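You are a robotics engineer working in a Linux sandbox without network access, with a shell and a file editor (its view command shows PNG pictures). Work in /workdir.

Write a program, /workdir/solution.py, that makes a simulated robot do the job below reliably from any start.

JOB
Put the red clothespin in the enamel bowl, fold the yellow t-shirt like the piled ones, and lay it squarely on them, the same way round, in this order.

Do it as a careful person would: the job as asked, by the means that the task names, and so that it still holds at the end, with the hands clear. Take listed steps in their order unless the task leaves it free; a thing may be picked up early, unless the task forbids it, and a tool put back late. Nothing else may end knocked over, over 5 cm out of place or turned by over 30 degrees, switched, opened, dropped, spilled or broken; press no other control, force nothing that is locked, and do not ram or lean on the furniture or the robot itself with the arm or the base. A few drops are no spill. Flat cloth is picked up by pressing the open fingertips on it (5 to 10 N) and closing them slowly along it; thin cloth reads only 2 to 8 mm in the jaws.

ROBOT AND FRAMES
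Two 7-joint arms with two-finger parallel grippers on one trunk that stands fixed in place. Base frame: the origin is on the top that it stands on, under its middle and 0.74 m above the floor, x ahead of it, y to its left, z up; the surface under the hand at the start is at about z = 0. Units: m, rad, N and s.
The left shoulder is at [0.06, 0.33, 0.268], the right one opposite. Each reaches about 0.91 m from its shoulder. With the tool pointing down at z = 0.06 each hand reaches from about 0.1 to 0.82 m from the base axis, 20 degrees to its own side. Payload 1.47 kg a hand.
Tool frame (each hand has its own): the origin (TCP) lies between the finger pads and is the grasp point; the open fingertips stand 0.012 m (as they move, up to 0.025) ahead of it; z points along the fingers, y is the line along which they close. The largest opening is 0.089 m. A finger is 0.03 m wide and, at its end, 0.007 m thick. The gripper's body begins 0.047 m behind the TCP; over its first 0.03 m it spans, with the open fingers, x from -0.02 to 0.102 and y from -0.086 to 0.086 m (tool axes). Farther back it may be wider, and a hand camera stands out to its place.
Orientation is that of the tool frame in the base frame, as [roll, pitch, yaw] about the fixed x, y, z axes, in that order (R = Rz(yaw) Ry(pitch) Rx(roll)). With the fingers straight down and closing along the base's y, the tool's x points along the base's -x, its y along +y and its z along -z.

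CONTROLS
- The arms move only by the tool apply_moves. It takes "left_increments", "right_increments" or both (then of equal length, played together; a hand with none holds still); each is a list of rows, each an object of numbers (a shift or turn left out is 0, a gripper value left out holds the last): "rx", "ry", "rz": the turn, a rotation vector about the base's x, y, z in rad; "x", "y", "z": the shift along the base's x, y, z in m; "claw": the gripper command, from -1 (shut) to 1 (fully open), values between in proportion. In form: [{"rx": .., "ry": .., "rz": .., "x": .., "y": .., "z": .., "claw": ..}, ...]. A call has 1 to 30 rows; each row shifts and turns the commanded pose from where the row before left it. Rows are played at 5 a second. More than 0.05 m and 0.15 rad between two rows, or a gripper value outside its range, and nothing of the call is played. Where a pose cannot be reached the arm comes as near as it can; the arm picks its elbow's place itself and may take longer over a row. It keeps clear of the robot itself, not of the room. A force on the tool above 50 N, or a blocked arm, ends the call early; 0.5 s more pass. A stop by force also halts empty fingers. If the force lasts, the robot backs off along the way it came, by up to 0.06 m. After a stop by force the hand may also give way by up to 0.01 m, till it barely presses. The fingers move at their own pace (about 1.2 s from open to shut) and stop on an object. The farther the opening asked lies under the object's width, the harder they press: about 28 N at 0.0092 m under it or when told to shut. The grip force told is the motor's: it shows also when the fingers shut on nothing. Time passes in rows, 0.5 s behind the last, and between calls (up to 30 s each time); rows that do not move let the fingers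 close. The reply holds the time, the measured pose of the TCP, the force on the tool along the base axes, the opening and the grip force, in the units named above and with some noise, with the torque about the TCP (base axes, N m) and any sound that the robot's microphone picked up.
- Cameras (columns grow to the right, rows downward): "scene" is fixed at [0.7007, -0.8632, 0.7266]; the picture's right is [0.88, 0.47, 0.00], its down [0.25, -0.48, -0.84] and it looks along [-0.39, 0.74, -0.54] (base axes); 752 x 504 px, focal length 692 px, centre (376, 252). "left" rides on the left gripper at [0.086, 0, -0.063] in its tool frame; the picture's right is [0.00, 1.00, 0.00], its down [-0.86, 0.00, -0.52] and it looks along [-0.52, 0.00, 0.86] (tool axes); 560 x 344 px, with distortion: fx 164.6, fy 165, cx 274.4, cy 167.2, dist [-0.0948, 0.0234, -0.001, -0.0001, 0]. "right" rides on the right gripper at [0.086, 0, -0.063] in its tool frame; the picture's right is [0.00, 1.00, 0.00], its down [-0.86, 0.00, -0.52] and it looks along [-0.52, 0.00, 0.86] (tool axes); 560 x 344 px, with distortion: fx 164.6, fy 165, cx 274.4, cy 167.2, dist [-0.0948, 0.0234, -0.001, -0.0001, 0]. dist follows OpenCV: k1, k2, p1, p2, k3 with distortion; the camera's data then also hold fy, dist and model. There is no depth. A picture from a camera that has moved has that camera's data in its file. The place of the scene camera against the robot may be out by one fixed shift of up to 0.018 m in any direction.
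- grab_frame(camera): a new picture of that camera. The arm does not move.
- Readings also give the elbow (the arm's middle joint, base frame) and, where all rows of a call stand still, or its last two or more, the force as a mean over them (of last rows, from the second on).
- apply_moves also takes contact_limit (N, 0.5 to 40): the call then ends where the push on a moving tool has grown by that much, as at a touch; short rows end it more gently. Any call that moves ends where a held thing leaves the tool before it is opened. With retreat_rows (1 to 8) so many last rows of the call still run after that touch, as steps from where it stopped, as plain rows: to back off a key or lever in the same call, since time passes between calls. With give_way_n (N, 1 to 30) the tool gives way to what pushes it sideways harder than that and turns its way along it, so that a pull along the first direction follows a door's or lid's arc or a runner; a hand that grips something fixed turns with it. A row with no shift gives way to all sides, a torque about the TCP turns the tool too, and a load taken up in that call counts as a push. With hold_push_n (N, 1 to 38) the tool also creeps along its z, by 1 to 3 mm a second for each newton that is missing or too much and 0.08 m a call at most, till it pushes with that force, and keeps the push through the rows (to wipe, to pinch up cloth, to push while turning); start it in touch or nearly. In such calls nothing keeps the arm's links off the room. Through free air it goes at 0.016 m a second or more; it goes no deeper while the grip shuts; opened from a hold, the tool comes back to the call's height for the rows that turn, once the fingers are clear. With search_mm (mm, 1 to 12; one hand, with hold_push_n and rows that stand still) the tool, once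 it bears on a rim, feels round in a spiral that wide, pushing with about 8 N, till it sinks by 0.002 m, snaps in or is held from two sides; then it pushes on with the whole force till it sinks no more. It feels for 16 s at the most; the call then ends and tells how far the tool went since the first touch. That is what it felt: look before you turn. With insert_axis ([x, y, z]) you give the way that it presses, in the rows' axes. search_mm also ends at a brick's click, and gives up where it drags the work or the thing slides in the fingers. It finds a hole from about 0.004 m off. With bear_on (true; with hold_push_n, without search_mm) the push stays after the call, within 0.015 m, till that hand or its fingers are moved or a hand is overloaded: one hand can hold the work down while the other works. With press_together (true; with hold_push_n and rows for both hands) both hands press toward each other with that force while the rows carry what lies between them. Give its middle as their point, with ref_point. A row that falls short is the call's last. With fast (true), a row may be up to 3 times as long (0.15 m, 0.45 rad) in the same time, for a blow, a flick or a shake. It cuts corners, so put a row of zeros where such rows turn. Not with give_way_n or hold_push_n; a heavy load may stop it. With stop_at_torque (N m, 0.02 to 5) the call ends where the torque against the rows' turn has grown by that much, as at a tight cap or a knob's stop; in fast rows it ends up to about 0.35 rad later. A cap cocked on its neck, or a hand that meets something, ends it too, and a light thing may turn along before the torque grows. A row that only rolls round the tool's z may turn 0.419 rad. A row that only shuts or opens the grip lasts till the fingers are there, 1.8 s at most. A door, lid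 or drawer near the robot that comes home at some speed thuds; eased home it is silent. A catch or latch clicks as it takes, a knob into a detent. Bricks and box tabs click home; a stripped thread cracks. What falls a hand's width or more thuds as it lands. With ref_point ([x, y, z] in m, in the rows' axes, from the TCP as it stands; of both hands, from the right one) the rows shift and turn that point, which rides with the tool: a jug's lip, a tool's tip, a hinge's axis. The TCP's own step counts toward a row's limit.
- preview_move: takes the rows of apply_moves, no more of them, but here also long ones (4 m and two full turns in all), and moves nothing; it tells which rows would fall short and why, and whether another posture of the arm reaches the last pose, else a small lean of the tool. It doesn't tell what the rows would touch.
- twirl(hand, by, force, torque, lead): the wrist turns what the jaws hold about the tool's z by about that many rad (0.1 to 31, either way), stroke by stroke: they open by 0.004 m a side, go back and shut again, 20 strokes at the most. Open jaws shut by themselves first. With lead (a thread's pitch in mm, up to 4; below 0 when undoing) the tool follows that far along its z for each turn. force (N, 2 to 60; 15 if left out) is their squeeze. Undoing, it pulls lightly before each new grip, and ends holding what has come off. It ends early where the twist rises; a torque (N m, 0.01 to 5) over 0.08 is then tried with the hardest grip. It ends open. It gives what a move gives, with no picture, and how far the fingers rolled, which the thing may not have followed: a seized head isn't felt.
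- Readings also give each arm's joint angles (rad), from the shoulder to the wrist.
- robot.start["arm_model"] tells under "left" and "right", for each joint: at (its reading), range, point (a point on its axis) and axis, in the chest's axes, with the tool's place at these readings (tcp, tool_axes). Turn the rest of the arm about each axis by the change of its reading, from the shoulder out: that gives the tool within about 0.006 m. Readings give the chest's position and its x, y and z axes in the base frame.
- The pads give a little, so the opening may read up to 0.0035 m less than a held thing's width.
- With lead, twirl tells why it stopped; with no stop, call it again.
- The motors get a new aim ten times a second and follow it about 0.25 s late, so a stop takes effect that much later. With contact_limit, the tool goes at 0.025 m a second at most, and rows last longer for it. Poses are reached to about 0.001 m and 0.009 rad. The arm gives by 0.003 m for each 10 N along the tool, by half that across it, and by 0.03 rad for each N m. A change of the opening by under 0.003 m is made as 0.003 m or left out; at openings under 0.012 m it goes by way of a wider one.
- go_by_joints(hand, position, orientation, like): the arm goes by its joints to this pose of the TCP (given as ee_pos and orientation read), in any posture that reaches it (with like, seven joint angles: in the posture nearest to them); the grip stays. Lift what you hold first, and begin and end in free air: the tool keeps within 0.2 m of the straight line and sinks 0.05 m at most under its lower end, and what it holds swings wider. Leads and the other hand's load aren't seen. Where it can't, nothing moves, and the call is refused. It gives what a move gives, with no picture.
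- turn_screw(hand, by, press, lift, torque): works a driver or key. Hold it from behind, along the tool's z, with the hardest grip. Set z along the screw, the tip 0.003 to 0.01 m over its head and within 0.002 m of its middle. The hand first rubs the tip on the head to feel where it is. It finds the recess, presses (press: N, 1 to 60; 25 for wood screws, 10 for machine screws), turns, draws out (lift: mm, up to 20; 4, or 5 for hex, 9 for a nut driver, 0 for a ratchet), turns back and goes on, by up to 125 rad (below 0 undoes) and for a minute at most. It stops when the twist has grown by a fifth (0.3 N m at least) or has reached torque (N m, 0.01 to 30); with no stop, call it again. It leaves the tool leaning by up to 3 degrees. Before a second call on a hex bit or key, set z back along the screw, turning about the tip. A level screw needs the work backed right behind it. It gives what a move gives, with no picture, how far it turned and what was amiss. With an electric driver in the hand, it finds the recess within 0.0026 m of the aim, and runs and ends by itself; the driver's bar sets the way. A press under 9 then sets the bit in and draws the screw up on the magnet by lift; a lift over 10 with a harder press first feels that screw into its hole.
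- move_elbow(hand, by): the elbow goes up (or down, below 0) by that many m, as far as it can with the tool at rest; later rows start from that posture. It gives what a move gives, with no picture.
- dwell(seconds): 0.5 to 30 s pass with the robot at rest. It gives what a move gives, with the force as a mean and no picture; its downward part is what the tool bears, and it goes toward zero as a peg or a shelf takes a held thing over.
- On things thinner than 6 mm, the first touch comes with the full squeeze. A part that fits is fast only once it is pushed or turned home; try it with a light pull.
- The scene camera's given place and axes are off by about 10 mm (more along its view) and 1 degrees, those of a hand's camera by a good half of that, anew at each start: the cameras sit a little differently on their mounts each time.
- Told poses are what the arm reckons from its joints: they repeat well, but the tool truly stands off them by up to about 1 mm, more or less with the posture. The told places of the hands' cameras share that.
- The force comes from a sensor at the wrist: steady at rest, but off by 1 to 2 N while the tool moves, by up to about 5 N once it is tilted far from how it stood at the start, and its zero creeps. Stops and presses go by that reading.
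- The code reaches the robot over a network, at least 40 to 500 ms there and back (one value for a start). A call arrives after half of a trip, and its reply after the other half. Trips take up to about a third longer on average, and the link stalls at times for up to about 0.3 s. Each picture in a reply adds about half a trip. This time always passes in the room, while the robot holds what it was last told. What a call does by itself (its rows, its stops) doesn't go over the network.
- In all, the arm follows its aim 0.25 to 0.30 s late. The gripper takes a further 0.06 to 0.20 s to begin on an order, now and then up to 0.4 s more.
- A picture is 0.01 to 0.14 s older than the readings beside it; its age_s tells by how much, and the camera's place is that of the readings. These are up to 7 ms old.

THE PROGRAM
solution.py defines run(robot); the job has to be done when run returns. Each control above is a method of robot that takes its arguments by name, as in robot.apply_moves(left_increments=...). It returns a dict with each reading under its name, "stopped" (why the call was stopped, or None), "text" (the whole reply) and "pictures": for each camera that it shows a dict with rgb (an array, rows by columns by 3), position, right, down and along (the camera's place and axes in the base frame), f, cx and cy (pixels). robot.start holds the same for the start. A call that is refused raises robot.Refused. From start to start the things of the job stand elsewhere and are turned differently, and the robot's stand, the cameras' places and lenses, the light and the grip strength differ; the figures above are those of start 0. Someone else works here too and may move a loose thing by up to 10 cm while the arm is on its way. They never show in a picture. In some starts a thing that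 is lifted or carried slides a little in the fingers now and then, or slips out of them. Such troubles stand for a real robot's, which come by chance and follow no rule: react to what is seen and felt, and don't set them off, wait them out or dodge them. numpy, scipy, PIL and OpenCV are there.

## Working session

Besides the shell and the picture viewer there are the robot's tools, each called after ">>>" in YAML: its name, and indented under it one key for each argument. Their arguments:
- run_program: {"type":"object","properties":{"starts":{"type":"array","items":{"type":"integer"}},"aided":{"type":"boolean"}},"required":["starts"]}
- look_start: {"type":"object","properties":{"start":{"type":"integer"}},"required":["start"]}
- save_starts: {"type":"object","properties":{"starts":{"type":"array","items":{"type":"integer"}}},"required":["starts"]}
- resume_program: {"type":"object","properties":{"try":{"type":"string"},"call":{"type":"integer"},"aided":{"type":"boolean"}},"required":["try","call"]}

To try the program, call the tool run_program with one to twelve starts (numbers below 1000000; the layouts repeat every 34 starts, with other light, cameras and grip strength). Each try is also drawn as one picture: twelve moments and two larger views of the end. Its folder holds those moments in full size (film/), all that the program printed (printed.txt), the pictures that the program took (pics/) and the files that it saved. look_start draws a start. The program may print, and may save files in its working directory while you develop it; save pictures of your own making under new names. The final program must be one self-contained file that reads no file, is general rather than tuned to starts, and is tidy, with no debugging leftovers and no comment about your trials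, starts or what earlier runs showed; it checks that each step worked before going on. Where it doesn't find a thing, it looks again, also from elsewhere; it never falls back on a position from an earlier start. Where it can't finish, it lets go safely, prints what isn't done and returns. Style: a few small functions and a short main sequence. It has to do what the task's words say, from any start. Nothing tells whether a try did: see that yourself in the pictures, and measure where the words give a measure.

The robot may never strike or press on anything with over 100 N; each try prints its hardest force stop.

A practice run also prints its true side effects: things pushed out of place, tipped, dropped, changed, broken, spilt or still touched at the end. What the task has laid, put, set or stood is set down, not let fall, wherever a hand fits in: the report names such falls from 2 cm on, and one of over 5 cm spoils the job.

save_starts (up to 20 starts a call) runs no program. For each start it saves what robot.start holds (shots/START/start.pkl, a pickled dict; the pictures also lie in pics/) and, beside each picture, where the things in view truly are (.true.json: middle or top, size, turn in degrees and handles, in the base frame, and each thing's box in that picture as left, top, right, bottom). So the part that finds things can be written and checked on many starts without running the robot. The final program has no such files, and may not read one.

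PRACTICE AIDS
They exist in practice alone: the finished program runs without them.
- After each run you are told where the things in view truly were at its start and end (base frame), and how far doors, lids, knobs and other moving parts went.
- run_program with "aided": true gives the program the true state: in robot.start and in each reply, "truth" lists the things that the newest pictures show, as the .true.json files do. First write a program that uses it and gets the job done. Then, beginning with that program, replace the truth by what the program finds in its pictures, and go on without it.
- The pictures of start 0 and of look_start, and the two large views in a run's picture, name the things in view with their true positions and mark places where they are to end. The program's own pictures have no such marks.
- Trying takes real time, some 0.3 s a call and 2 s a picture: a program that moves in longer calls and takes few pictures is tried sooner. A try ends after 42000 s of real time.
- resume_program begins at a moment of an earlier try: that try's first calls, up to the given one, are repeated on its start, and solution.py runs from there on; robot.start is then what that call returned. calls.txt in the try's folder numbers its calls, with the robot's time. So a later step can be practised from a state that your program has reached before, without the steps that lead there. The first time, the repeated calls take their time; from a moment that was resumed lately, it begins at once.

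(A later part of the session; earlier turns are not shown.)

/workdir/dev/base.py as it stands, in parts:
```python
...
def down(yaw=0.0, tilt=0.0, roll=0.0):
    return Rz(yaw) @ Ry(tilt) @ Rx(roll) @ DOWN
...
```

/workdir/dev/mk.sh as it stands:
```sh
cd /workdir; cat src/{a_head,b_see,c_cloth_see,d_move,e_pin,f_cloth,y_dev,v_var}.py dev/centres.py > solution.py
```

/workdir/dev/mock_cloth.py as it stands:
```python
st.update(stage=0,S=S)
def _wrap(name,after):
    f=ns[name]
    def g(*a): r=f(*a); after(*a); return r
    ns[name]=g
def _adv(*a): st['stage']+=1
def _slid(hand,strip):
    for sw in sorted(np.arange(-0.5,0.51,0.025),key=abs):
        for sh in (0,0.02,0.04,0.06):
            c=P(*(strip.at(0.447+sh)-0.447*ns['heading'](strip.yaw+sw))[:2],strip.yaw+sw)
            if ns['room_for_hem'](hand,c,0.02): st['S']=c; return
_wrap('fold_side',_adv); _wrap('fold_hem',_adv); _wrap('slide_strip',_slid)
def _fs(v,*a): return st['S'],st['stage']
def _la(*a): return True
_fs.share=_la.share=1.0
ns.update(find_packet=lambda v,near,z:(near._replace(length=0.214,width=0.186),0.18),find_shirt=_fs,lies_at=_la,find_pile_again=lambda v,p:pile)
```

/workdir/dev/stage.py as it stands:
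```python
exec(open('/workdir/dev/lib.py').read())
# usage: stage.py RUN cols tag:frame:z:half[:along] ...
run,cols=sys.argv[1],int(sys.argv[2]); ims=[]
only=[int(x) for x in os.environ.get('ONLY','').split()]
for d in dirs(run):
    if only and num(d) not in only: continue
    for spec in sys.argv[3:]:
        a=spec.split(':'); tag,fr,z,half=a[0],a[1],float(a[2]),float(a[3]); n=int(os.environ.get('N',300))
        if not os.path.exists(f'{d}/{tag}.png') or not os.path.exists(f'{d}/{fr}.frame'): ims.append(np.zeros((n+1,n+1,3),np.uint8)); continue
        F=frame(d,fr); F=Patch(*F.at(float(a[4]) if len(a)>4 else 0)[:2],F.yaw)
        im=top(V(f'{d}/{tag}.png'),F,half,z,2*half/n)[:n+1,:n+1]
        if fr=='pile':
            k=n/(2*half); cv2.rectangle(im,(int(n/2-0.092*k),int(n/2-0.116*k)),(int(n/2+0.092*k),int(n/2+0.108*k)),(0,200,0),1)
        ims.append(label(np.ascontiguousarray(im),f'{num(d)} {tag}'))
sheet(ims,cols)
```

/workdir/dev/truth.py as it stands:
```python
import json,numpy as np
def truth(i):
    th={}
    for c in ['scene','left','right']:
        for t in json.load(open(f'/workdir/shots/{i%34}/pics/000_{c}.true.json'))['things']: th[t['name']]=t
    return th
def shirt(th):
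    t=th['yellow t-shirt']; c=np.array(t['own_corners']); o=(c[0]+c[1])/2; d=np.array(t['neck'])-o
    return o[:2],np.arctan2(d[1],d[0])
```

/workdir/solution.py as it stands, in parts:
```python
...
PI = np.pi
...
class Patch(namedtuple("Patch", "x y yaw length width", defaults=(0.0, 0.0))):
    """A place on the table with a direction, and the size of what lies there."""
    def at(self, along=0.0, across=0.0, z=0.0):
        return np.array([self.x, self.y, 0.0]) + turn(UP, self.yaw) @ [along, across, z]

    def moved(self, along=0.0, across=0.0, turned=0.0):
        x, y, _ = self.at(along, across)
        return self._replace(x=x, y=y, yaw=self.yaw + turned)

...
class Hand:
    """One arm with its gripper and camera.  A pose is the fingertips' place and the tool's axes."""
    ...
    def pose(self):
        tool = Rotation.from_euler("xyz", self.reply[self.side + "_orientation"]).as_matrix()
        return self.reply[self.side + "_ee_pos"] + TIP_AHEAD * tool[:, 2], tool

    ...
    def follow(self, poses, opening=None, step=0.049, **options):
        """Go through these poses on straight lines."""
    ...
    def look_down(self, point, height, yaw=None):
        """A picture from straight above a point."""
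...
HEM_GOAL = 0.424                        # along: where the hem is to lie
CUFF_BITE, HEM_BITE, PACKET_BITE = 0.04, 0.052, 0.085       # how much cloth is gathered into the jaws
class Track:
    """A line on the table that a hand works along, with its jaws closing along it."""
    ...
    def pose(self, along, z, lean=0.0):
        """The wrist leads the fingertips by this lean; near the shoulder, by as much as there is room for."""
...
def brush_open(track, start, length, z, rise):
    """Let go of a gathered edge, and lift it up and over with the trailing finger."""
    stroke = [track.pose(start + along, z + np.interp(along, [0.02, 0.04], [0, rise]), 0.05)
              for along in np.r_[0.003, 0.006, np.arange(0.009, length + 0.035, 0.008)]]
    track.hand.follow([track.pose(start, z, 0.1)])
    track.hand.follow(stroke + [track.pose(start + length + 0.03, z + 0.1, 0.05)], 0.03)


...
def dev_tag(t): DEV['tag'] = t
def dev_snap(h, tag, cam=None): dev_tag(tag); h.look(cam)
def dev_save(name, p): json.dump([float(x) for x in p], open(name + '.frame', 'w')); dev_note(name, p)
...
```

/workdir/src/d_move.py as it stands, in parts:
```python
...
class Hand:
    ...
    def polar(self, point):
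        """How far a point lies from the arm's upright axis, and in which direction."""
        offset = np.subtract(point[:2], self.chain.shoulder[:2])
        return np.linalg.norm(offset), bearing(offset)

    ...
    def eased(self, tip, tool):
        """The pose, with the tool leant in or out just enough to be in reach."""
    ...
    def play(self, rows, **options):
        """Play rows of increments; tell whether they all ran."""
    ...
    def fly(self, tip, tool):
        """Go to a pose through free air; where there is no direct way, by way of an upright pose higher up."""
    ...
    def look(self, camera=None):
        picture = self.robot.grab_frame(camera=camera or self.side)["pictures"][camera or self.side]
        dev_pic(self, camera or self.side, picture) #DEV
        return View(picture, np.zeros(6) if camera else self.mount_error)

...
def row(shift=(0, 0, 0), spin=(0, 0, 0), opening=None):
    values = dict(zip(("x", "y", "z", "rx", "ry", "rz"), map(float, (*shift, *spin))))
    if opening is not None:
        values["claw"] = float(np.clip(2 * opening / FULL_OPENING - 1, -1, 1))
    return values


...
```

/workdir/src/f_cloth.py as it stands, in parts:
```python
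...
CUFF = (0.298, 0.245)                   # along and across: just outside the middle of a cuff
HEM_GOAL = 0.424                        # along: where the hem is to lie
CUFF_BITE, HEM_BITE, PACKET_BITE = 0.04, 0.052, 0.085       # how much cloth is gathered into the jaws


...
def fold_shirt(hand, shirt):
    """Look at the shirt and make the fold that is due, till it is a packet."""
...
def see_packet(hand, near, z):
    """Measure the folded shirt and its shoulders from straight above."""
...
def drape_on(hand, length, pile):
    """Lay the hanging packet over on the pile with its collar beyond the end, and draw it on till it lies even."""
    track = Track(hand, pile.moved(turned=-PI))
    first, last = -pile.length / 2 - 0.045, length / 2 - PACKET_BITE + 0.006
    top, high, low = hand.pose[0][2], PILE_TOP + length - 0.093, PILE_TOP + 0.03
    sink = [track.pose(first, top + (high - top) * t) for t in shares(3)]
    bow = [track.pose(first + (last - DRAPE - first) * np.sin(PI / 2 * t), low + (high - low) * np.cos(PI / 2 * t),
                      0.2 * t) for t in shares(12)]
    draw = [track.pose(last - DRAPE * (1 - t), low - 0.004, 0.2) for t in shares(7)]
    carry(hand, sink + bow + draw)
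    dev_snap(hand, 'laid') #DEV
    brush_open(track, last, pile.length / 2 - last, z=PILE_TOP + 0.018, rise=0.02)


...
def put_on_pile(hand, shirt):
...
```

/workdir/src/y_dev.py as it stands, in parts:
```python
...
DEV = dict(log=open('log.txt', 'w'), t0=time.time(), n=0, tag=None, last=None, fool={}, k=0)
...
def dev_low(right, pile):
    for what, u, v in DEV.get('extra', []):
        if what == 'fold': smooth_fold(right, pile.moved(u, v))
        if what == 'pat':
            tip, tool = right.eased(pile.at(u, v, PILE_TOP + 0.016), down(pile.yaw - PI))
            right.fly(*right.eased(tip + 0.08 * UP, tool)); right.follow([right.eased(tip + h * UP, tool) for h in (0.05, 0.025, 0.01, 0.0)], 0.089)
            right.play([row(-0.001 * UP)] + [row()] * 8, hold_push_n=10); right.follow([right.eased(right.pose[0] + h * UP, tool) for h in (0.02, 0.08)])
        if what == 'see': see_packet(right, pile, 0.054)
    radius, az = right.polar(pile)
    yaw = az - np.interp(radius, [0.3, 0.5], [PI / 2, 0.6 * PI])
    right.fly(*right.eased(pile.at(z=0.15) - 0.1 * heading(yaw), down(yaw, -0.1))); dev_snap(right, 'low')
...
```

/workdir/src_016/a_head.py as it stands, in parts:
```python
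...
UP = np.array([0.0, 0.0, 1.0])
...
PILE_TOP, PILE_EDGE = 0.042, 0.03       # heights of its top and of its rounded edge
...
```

```bash
cd /workdir && cat dev/lib.py | head -60; cat dev/mock.py | head -70
```

```text
import sys,pickle,time,os,glob,json; sys.path.insert(0,'/workdir/dev')
from truth import *
from vis import load
exec(''.join(open('/workdir/src/'+f).read() for f in ('a_head.py','b_see.py','c_cloth_see.py','d_move.py')))
def V(f):
    c=load(f); return View(c,np.array(c.get('fix',np.zeros(6))))
def top(v,p,half,z,step=0.001,grid=0.05):
    im=np.ascontiguousarray(np.uint8(np.clip(v.from_above(p,half,z,step)[0][::-1,::-1,::-1],0,255)))
    if grid:
        for a in np.arange(-20,21)*grid:
            for b in np.arange(-20,21)*grid: cv2.circle(im,(int(round((half-b)/step)),int(round((half-a)/step))),2 if abs(a*b)<1e-9 else 1,(0,0,255),-1)
    return im
def sheet(ims,cols,out='/workdir/view/a.png'):
    ims=list(ims)
    while len(ims)%cols: ims.append(ims[0]*0)
    cv2.imwrite(out,np.vstack([np.hstack(ims[i:i+cols]) for i in range(0,len(ims),cols)]))
def label(im,t): cv2.putText(im,t,(4,16),0,0.55,(255,0,0),2); return im
def frame(d,n): return Patch(*json.load(open(f'{d}/{n}.frame')))
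def dirs(run): return sorted(glob.glob(f'/workdir/runs/{run}_start*'),key=num)
def num(d): return int(d.split('start')[1].split('/')[0].split('_')[0])
"kinematic stand-in for the robot, to catch errors before a slow run"
import sys,os,pickle,json,numpy as np,cv2
sys.path.insert(0,'/workdir/dev')
from truth import truth,shirt
from scipy.spatial.transform import Rotation as Rot
os.makedirs('/tmp/mock',exist_ok=True)
src=open('/workdir/solution.py').read()
K={0:(0.77,-0.472,61),1:(0.264,-0.63,32),2:(0.758,-0.48,45),4:(0.274,-0.611,-19),7:(0.287,-0.61,5),9:(0.291,-0.481,-14),11:(0.636,-0.456,77),13:(0.664,-0.533,27),14:(0.717,-0.477,36),15:(0.719,-0.487,16),18:(0.648,-0.485,32),19:(0.267,-0.59,15),20:(0.692,-0.55,57),21:(0.237,-0.518,-5),22:(0.365,-0.719,-16),23:(0.685,-0.475,14),24:(0.2,-0.59,-11),26:(0.713,-0.526,17)}
K={**{int(k):v for k,v in json.load(open('/workdir/dev/piles.json')).items() if abs(v[2])<100},**K}
class Mock:
    class Refused(Exception): pass
    def __init__(s,i,ns):
        s.start=pickle.load(open(f'/workdir/shots/{i}/start.pkl','rb')); s.s=dict(s.start); s.ns=ns; s.arm={h:ns['Chain'](s.start,h) for h in('left','right')}; s.shut={'left':0,'right':0}
    def set(s,h,p,R,q,what):
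        c,q=s.arm[h].solve(np.array(p),R,np.array(q)); x,Q,_,_=s.arm[h].forward(np.array(q)); e=np.linalg.norm(np.r_[x-p,0.3*Rot.from_matrix(R@Q.T).as_rotvec()])
        if e>0.003:
            import traceback; print('  IK',what,[f.name for f in traceback.extract_stack()[2:-2]],h,np.round(p,2),round(e,3),np.round(q,1))
        s.s[h+'_ee_pos']=list(p); s.s[h+'_orientation']=list(Rot.from_matrix(R).as_euler('xyz')); s.s[h+'_joint angles']=q
    def apply_moves(s,**kw):
        for h in('left','right'):
            rows=kw.get(h+'_increments',[]); assert len(rows)<=30
            for r in rows:
                d=np.array([r.get(k,0) for k in 'xyz']); w=np.array([r.get('r'+k,0) for k in 'xyz']); assert np.linalg.norm(d)<=0.05 and np.linalg.norm(w)<=0.15
                s.set(h,s.s[h+'_ee_pos']+d,(Rot.from_rotvec(w)*Rot.from_euler('xyz',s.s[h+'_orientation'])).as_matrix(),s.s[h+'_joint angles'],'row'); s.s['clock']+=0.2
                if 'claw' in r: s.s[h+'_finger_gap']=max(0.008,(r['claw']+1)*0.0445)
        s.s['clock']+=0.7; return dict(s.s)
    def go_by_joints(s,hand,position,orientation,like=None):
        s.set(hand,np.array(position),Rot.from_euler('xyz',orientation).as_matrix(),like,'fly'); s.s['clock']+=3; return dict(s.s)
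    def grab_frame(s,camera): return dict(pictures={camera:s.start['pictures'][camera]})
    def dwell(s,seconds): return dict(s.s)
os.chdir('/tmp/mock')
for i in map(int,sys.argv[1:]):
    ns={}; exec(src,ns); P=ns['Patch']; th=truth(i); o,y=shirt(th); m=Mock(i,ns)
    def patch(t): return P(*t['centre'][:2],np.radians(t['yaw']))
    st=dict(pin=patch(th['red clothespin'])); bowl=patch(th['enamel bowl']); S=P(*o,y); k=K.get(i); pile=P(k[0],k[1],np.radians(k[2]),0.212,0.18) if k else P(*S.at(0.1,-0.42)[:2],y,0.212,0.18)
    f=ns['set_pin_in_bowl']
    def setpin(h): f(h); st['pin']=bowl
    ns.update(find_pin=lambda v:st['pin'],find_bowl=lambda v:bowl,set_pin_in_bowl=setpin,find_shirt=lambda v,*a:S,fit_shirt_and_camera=lambda v,s:(S,np.zeros(6)),find_pile=lambda v:pile)
    if os.path.exists('/workdir/dev/mock_cloth.py'): exec(open('/workdir/dev/mock_cloth.py').read())
    print('start',i); ns['run'](m); print('  clock',round(m.s['clock']))
```

```bash
cd /workdir && cp -r src src_019 && cat > src/r_hem.py <<'EOF'

def run(robot):
    print(list(robot.start.keys())[:60])
    left, right = Hand(robot, 'left'), Hand(robot, 'right')
    strip = Patch(0.158, -0.155, -0.007); dev_save('strip2', strip)
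    track = Track(right, strip.moved(-0.003)); end = HEM_GOAL - HEM_BITE
    dev_snap(right, 'a0'); dev_snap(right, 'c0', 'scene')
    brush_open(track, end, HEM_BITE - 0.008, z=0.015, rise=0.012)
    dev_tag('pack'); right.look_down(strip.at(0.33), 0.3, strip.yaw - PI)
EOF
cat src/{a_head,b_see,c_cloth_see,d_move,e_pin,f_cloth,y_dev,r_hem}.py > solution.py
```

```text
(no output)
```

>>> resume_program:
  try: "019_start73"
  call: 63

```text
start 73: the program ran to its end; ended at 115 s after 7 calls; force stops 0; side effects: none; picture: runs/020_start73/film.png
truly, at the start (base frame, m): red clothespin middle [0.309, 0.223, 0.008], turned -106.0 degrees; enamel bowl middle [0.451, 0.196, 0.025], turned 34.0 degrees; yellow t-shirt middle [0.387, -0.156, 0.002], its own corners (two of the hem, then the upper outer ends) [[0.15, -0.315, 0.002], [0.161, 0.018, 0.002], [0.51, 0.092, 0.003], [0.494, -0.412, 0.003]], the middle of its top edge [0.59, -0.163, 0.002], 100% lying open; green clothespin middle [0.457, 0.186, 0.012], turned -150.0 degrees; blue clothespin middle [0.444, 0.206, 0.012], turned 42.0 degrees
truly, at the end (base frame, m): red clothespin middle [0.449, 0.198, 0.028], turned -61.0 degrees; enamel bowl middle [0.451, 0.196, 0.025], turned 34.0 degrees; yellow t-shirt middle [0.496, -0.157, 0.013], its own corners (two of the hem, then the upper outer ends) [[0.604, -0.171, 0.022], [0.59, -0.14, 0.024], [0.502, -0.184, 0.014], [0.515, -0.137, 0.019]], the middle of its top edge [0.589, -0.163, 0.002], 26% lying open; green clothespin middle [0.457, 0.186, 0.012], turned -150.0 degrees; blue clothespin middle [0.444, 0.206, 0.012], turned 42.0 degrees
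['stopped', 'text', 'clock', 'left_ee_pos', 'left_orientation', 'left_ft_force', 'left_torque', 'left_finger_gap', 'left_grasp_force', 'left_joint angles', 'left_elbow', 'right_ee_pos', 'right_orientation', 'right_ft_force', 'right_torque', 'right_finger_gap', 'right_grasp_force', 'right_joint angles', 'right_elbow', "right joints allow a turn about the tool's z of", 'chest position', 'chest axes', 'pictures', 'arm_model']
```

```bash
cd /workdir && cat runs/020_start73/log.txt | cut -c1-200 && python3 - <<'EOF'
import cv2, numpy as np
d='runs/020_start73/'
a=cv2.resize(cv2.imread(d+'a0.png'),None,fx=2,fy=2,interpolation=cv2.INTER_CUBIC)
b=cv2.resize(cv2.imread(d+'pack.png'),None,fx=2,fy=2,interpolation=cv2.INTER_CUBIC)
c=cv2.imread(d+'c0.png'); c=cv2.resize(c[100:330,200:560],(1120,688),interpolation=cv2.INTER_CUBIC)
cv2.imwrite('view/a.png',np.hstack([np.vstack([a[100:600,200:920],b[100:600,200:920]]),cv2.resize(c,(1120,1000))]))
EOF
```

```text
strip2 P(0.158 -0.155 -0.007 0.000 0.000)
pic a0 right
pic c0 scene
[106.7 815] R play 1 {} tip=[ 0.526 -0.157  0.016] z=[-0.1  0.  -1. ] f=[0.1, -0.5, 0.5] gap=0.0046 g=27.9 q=[ 0.6  0.4 -0.2  2.   0.2  0.8 -1.4] 
[110.1 891] R play 13 {} tip=[ 0.602 -0.159  0.115] z=[-0.05  0.   -1.  ] f=[0.0, -0.6, 0.0] gap=0.0304 g=0.1 q=[ 0.5  0.5 -0.3  1.7  0.2  1.1 -1.4] 
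[113.7 925] R fly tip=[ 0.46  -0.158  0.18 ] z=[ 0.52 -0.01 -0.86] f=[0.4, -0.6, 0.1] gap=0.0304 g=0.1 q=[ 0.4 -0.4  0.   2.7 -0.6  0.4  1. ] 
[115.3 932] R play 1 {} tip=[ 0.46  -0.157  0.18 ] z=[ 0.52 -0.01 -0.86] f=[0.3, -0.6, 0.0] gap=0.0889 g=0.1 q=[ 0.4 -0.4  0.   2.7 -0.6  0.4  1. ] 
pic pack right
```

View /workdir/view/a.png

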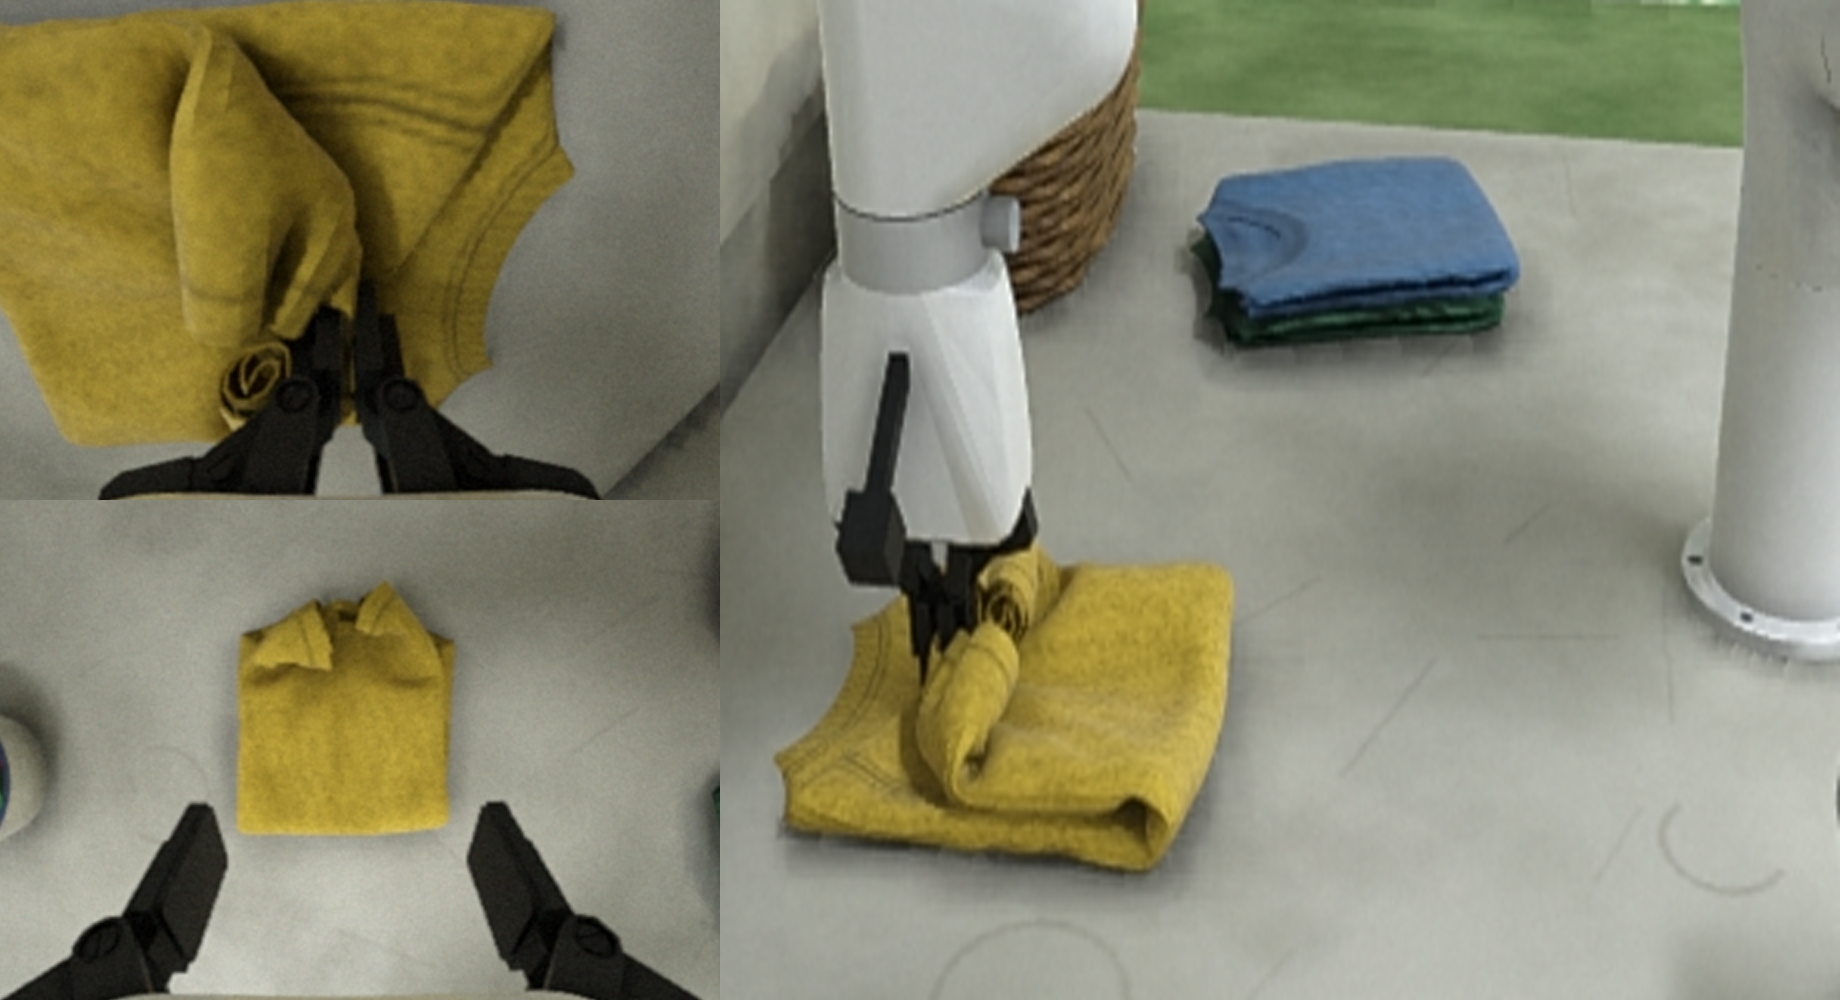

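```bash
cd /workdir && cat > src/r_hem.py <<'EOF'

def run(robot):
    left, right = Hand(robot, 'left'), Hand(robot, 'right')
    strip = Patch(0.158, -0.155, -0.007); dev_save('strip2', strip)
    track = Track(right, strip.moved(-0.003)); start = HEM_GOAL - HEM_BITE
    z, rise, length = 0.015, 0.012, HEM_BITE - 0.008
    stroke = [track.pose(start + along, z + np.interp(along, [0.02, 0.04], [0, rise]), 0.05)
              for along in np.r_[0.003, 0.006, np.arange(0.009, length + 0.035, 0.008)]]
    right.follow([track.pose(start, z, 0.1)])
    for i, part in enumerate([stroke[:4], stroke[4:6], stroke[6:8], stroke[8:10], stroke[10:]]):
        right.follow(part, 0.03); dev_snap(right, 'a%d' % i); dev_snap(right, 'c%d' % i, 'scene')
    right.follow([track.pose(start + length + 0.03, z + 0.1, 0.05)], 0.03)
    dev_snap(right, 'a5'); dev_snap(right, 'c5', 'scene')
EOF
cat src/{a_head,b_see,c_cloth_see,d_move,e_pin,f_cloth,y_dev,r_hem}.py > solution.py
cat > dev/hemview.py <<'EOF'
import cv2, numpy as np, sys, glob
d=glob.glob('/workdir/runs/%s_start*/'%sys.argv[1])[0]; ims=[]
for f in sorted(glob.glob(d+'a?.png')):
    a=cv2.resize(cv2.imread(f)[60:300,120:440],(480,360),interpolation=cv2.INTER_CUBIC)
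    c=cv2.resize(cv2.imread(f.replace('/a','/c'))[195:315,200:320],(360,360),interpolation=cv2.INTER_CUBIC)
    ims.append(np.hstack([a,c]))
while len(ims)%2: ims.append(ims[0]*0)
cv2.imwrite('/workdir/view/a.png',np.vstack([np.hstack(ims[i:i+2]) for i in range(0,len(ims),2)]))
EOF
```

```text
(no output)
```

>>> resume_program:
  try: "019_start73"
  call: 63

```text
start 73: the program ran to its end; ended at 116 s after 19 calls; force stops 0; side effects: none; picture: runs/021_start73/film.png
truly, at the start (base frame, m): red clothespin middle [0.309, 0.223, 0.008], turned -106.0 degrees; enamel bowl middle [0.451, 0.196, 0.025], turned 34.0 degrees; yellow t-shirt middle [0.387, -0.156, 0.002], its own corners (two of the hem, then the upper outer ends) [[0.15, -0.315, 0.002], [0.161, 0.018, 0.002], [0.51, 0.092, 0.003], [0.494, -0.412, 0.003]], the middle of its top edge [0.59, -0.163, 0.002], 100% lying open; green clothespin middle [0.457, 0.186, 0.012], turned -150.0 degrees; blue clothespin middle [0.444, 0.206, 0.012], turned 42.0 degrees
truly, at the end (base frame, m): red clothespin middle [0.449, 0.198, 0.028], turned -61.0 degrees; enamel bowl middle [0.451, 0.196, 0.025], turned 34.0 degrees; yellow t-shirt middle [0.497, -0.157, 0.013], its own corners (two of the hem, then the upper outer ends) [[0.599, -0.17, 0.026], [0.59, -0.137, 0.027], [0.502, -0.184, 0.014], [0.515, -0.136, 0.018]], the middle of its top edge [0.589, -0.163, 0.002], 26% lying open; green clothespin middle [0.457, 0.186, 0.012], turned -150.0 degrees; blue clothespin middle [0.444, 0.206, 0.012], turned 42.0 degrees
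```

```bash
cd /workdir && python3 dev/hemview.py 021
```

```text
(no output)
```

View /workdir/view/a.png

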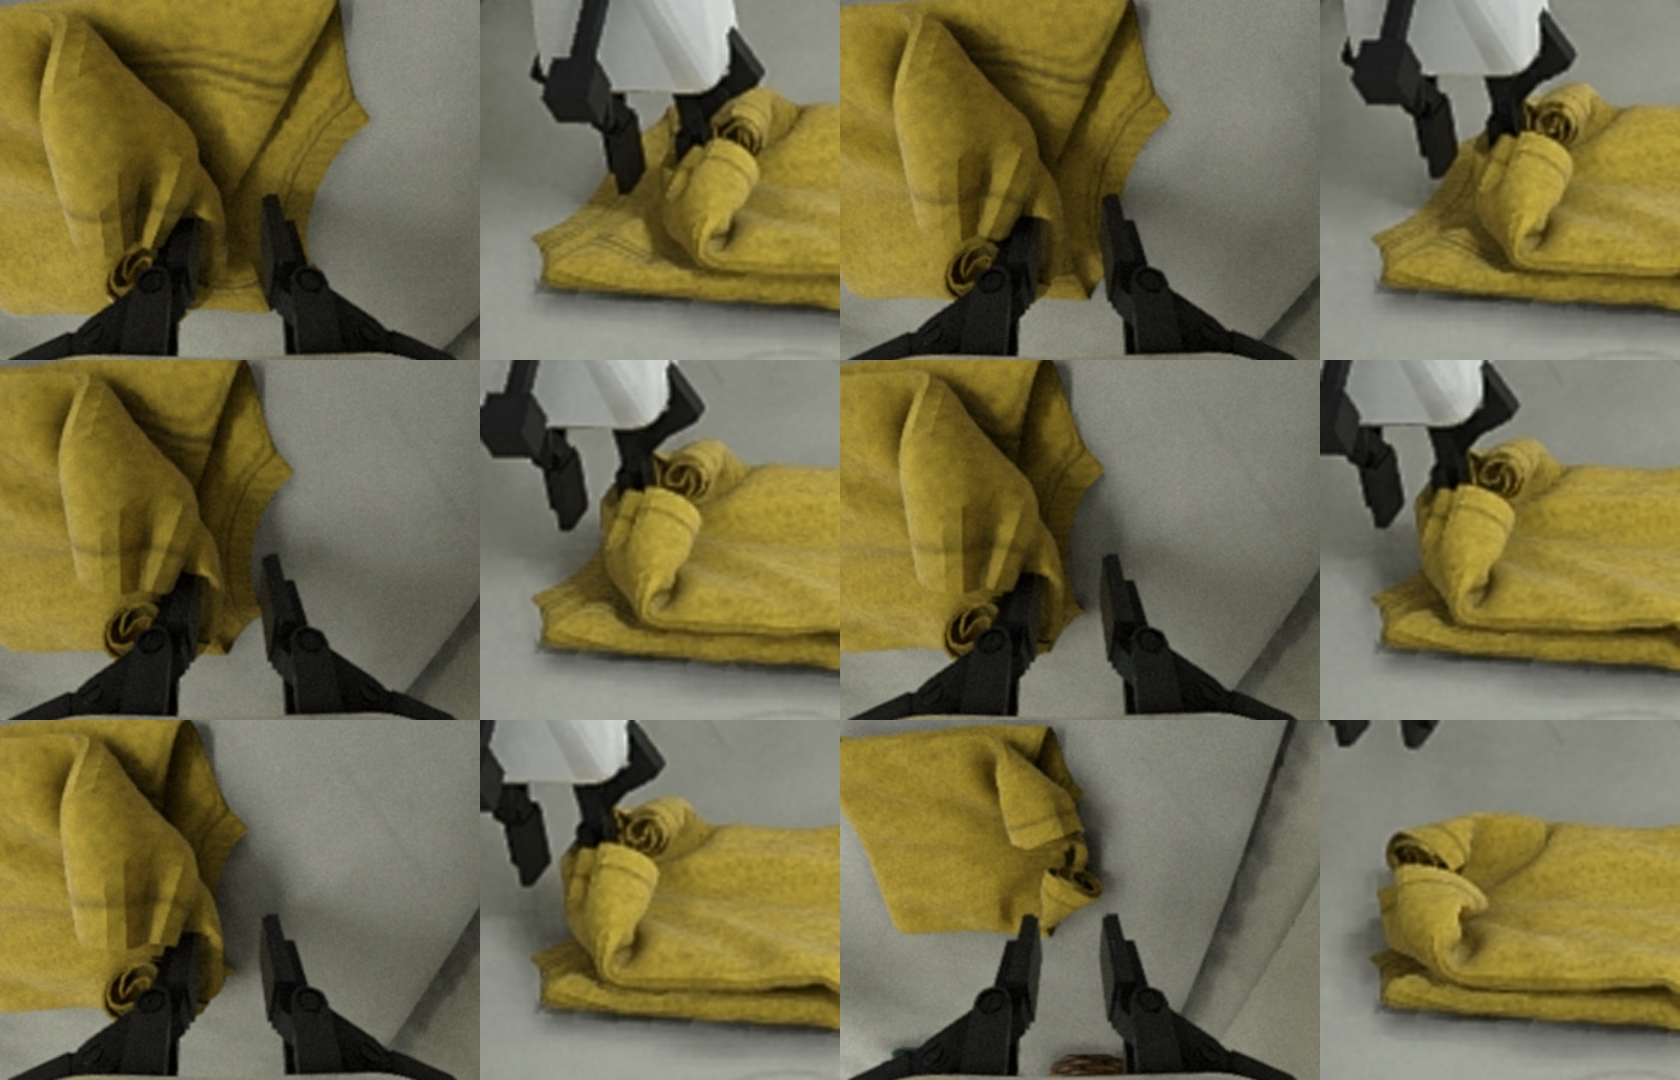

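```bash
cd /workdir && python3 - <<'EOF'
p='src/f_cloth.py'; s=open(p).read()
s=s.replace('''              for along in np.r_[0.003, 0.006, np.arange(0.009, length + 0.035, 0.008)]]
    track.hand.follow([track.pose(start, z, 0.1)])
    track.hand.follow(stroke + [track.pose(start + length + 0.03, z + 0.1, 0.05)], 0.03)''','''              for along in np.r_[0.003, 0.006, np.arange(0.009, length + 0.005, 0.008)]]
    track.hand.follow([track.pose(start, z, 0.1)])
    track.hand.follow(stroke + [track.pose(start + length, z + 0.1, 0.05)], 0.03)''')
s=s.replace("brush_open(track, end, HEM_BITE - 0.008, z=0.015, rise=0.012)","brush_open(track, end, HEM_STROKE, z=0.015, rise=0.012)")
s=s.replace("brush_open(track, last, pile.length / 2 - last, z=","brush_open(track, last, pile.length / 2 + 0.03 - last, z=")
s=s.replace("HEM_GOAL = 0.424                        # along: where the hem is to lie\n","HEM_GOAL = 0.424                        # along: where the hem is to lie\nHEM_STROKE = 0.05                       # how far the hand brushes on, once it has let go of the hem\n")
open(p,'w').write(s)
EOF
cat > src/r_hem.py <<'EOF'

def run(robot):
    left, right = Hand(robot, 'left'), Hand(robot, 'right')
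    strip = Patch(0.158, -0.155, -0.007); dev_save('strip2', strip)
    track = Track(right, strip.moved(-0.003)); end = HEM_GOAL - HEM_BITE
    brush_open(track, end, HEM_STROKE, z=0.015, rise=0.012)
    shirt = fold_shirt(right, strip)
    put_on_pile(right, shirt)
EOF
cat > src/v_var.py <<'EOF'
VAR = {}
DROPS = []
EOF
cat src/{a_head,b_see,c_cloth_see,d_move,e_pin,f_cloth,y_dev,r_hem}.py > solution.py
```

```text
(no output)
```

>>> resume_program:
  try: "019_start73"
  call: 63

```text
start 73: the program ran to its end; ended at 188 s after 40 calls; force stops 0; side effects: none; picture: runs/022_start73/film.png
truly, at the start (base frame, m): red clothespin middle [0.309, 0.223, 0.008], turned -106.0 degrees; enamel bowl middle [0.451, 0.196, 0.025], turned 34.0 degrees; yellow t-shirt middle [0.387, -0.156, 0.002], its own corners (two of the hem, then the upper outer ends) [[0.15, -0.315, 0.002], [0.161, 0.018, 0.002], [0.51, 0.092, 0.003], [0.494, -0.412, 0.003]], the middle of its top edge [0.59, -0.163, 0.002], 100% lying open; green clothespin middle [0.457, 0.186, 0.012], turned -150.0 degrees; blue clothespin middle [0.444, 0.206, 0.012], turned 42.0 degrees
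truly, at the end (base frame, m): red clothespin middle [0.449, 0.198, 0.028], turned -61.0 degrees; enamel bowl middle [0.451, 0.196, 0.025], turned 34.0 degrees; yellow t-shirt middle [0.339, -0.63, 0.054], its own corners (two of the hem, then the upper outer ends) [[0.415, -0.548, 0.053], [0.438, -0.647, 0.058], [0.347, -0.589, 0.051], [0.365, -0.64, 0.046]], the middle of its top edge [0.44, -0.593, 0.049], 26% lying open; folded blue t-shirt middle [0.354, -0.631, 0.031], turned -72.0 degrees; folded green t-shirt middle [0.367, -0.631, 0.01], turned -75.0 degrees; wicker hamper middle [0.633, -0.7, 0.06], turned -90.0 degrees
pack zNone | e0 8 6 199 183 186 2 zNone | e1 1 6 201 183 180 1 zNone | e2 0 3 199 185 188 2 zNone | The t-shirt lies within 1.2 cm of the pile's size and edges.
```

```bash
cd /workdir && grep -E '^stage|^pack' runs/022_start73/log.txt; N=400 python3 dev/stage.py 022 3 pack:strip2:0.012:0.16:0.33 e0:pile:0.054:0.16 final:pile:0.054:0.16
```

```text
stage 3 P(0.163 -0.147 -0.015 0.000 0.000) 0.936
pack P(0.489 -0.155 0.002 0.196 0.184)
```

View /workdir/view/a.png

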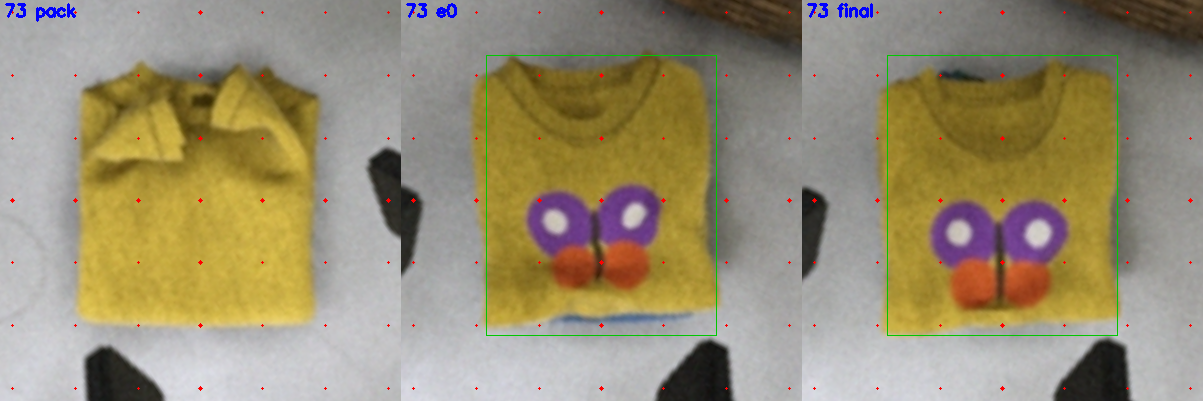

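```bash
cd /workdir && grep -n "HEM_STROKE" src/f_cloth.py && python3 - <<'EOF'
p='src/y_dev.py'; s=open(p).read()
a=s.index("    for what, u, v in DEV.get('extra', []):"); b=s.index("    radius, az = right.polar(pile)")
s=s[:a]+'''    for u, v, opening, push in DEV.get('extra', []):
        tip, tool = right.eased(pile.at(u, v, PILE_TOP + 0.016), down(pile.yaw - PI))
        right.fly(*right.eased(tip + 0.08 * UP, tool)); right.follow([right.eased(tip + h * UP, tool) for h in (0.05, 0.025, 0.01, 0.0)], opening)
        right.play([row(-0.001 * UP)] + [row()] * 6, hold_push_n=push); right.follow([right.eased(right.pose[0] + h * UP, tool) for h in (0.02, 0.08)])
        right.look(); print('pat(%d,%d) z%s' % (1000 * u, 1000 * v, DEV.get('top')), end=' | ')
    see_packet(right, pile, 0.054)
'''+s[b:]
open(p,'w').write(s)
EOF
cat > src/v_var.py <<'EOF'
XA = [(-0.08, 0, 0.089, 10), (-0.09, 0.035, 0.089, 10), (-0.09, -0.035, 0.089, 10), (0.0, 0, 0.06, 10), (0.06, 0, 0.089, 10)]
XB = [(-0.095, 0.03, 0.089, 10), (-0.095, -0.03, 0.089, 10), (-0.06, 0, 0.06, 10), (0.03, 0, 0.089, 10)]
XC = [(-0.095, 0, 0.089, 10), (-0.095, 0, 0.03, 10), (-0.06, 0, 0.089, 10), (-0.095, 0, 0.089, 20)]
VAR = {k: dict(extra=[XA, XB, XC][k % 3]) for k in range(34)}
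DROPS = []
EOF
sed -i 's/length \/ 2 - PACKET_BITE + 0.006/length \/ 2 - PACKET_BITE + 0.003/' src/f_cloth.py && grep -n "PACKET_BITE + 0.003" src/f_cloth.py
bash dev/mk.sh && python3 dev/mock.py 0 1 24 2>&1 | tail -12
```

```text
6:HEM_STROKE = 0.05                       # how far the hand brushes on, once it has let go of the hem
135:        brush_open(track, end, HEM_STROKE, z=0.015, rise=0.012)
223:    first, last = -pile.length / 2 - 0.045, length / 2 - PACKET_BITE + 0.003
start 0
pack zNone | e0 0 0 214 186 180 0 zNone | e1 0 0 214 186 180 0 zNone | e2 0 0 214 186 180 0 zNone | pat(-80,0) zNone | pat(-90,35) zNone | pat(-90,-35) zNone | pat(0,0) zNone | pat(60,0) zNone | e3 0 0 214 186 180 0 zNone | The t-shirt lies within 0.6 cm of the pile's size and edges.
  clock 212
start 1
pack zNone | e0 0 0 214 186 180 0 zNone | e1 0 0 214 186 180 0 zNone | e2 0 0 214 186 180 0 zNone | pat(-95,30) zNone | pat(-95,-30) zNone | pat(-60,0) zNone | pat(30,0) zNone | e3 0 0 214 186 180 0 zNone | The t-shirt lies within 0.6 cm of the pile's size and edges.
  clock 215
start 24
pack zNone | e0 0 0 214 186 180 0 zNone | e1 0 0 214 186 180 0 zNone | e2 0 0 214 186 180 0 zNone | pat(-80,0) zNone | pat(-90,35) zNone | pat(-90,-35) zNone | pat(0,0) zNone | pat(60,0) zNone | e3 0 0 214 186 180 0 zNone | The t-shirt lies within 0.6 cm of the pile's size and edges.
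  clock 225
```

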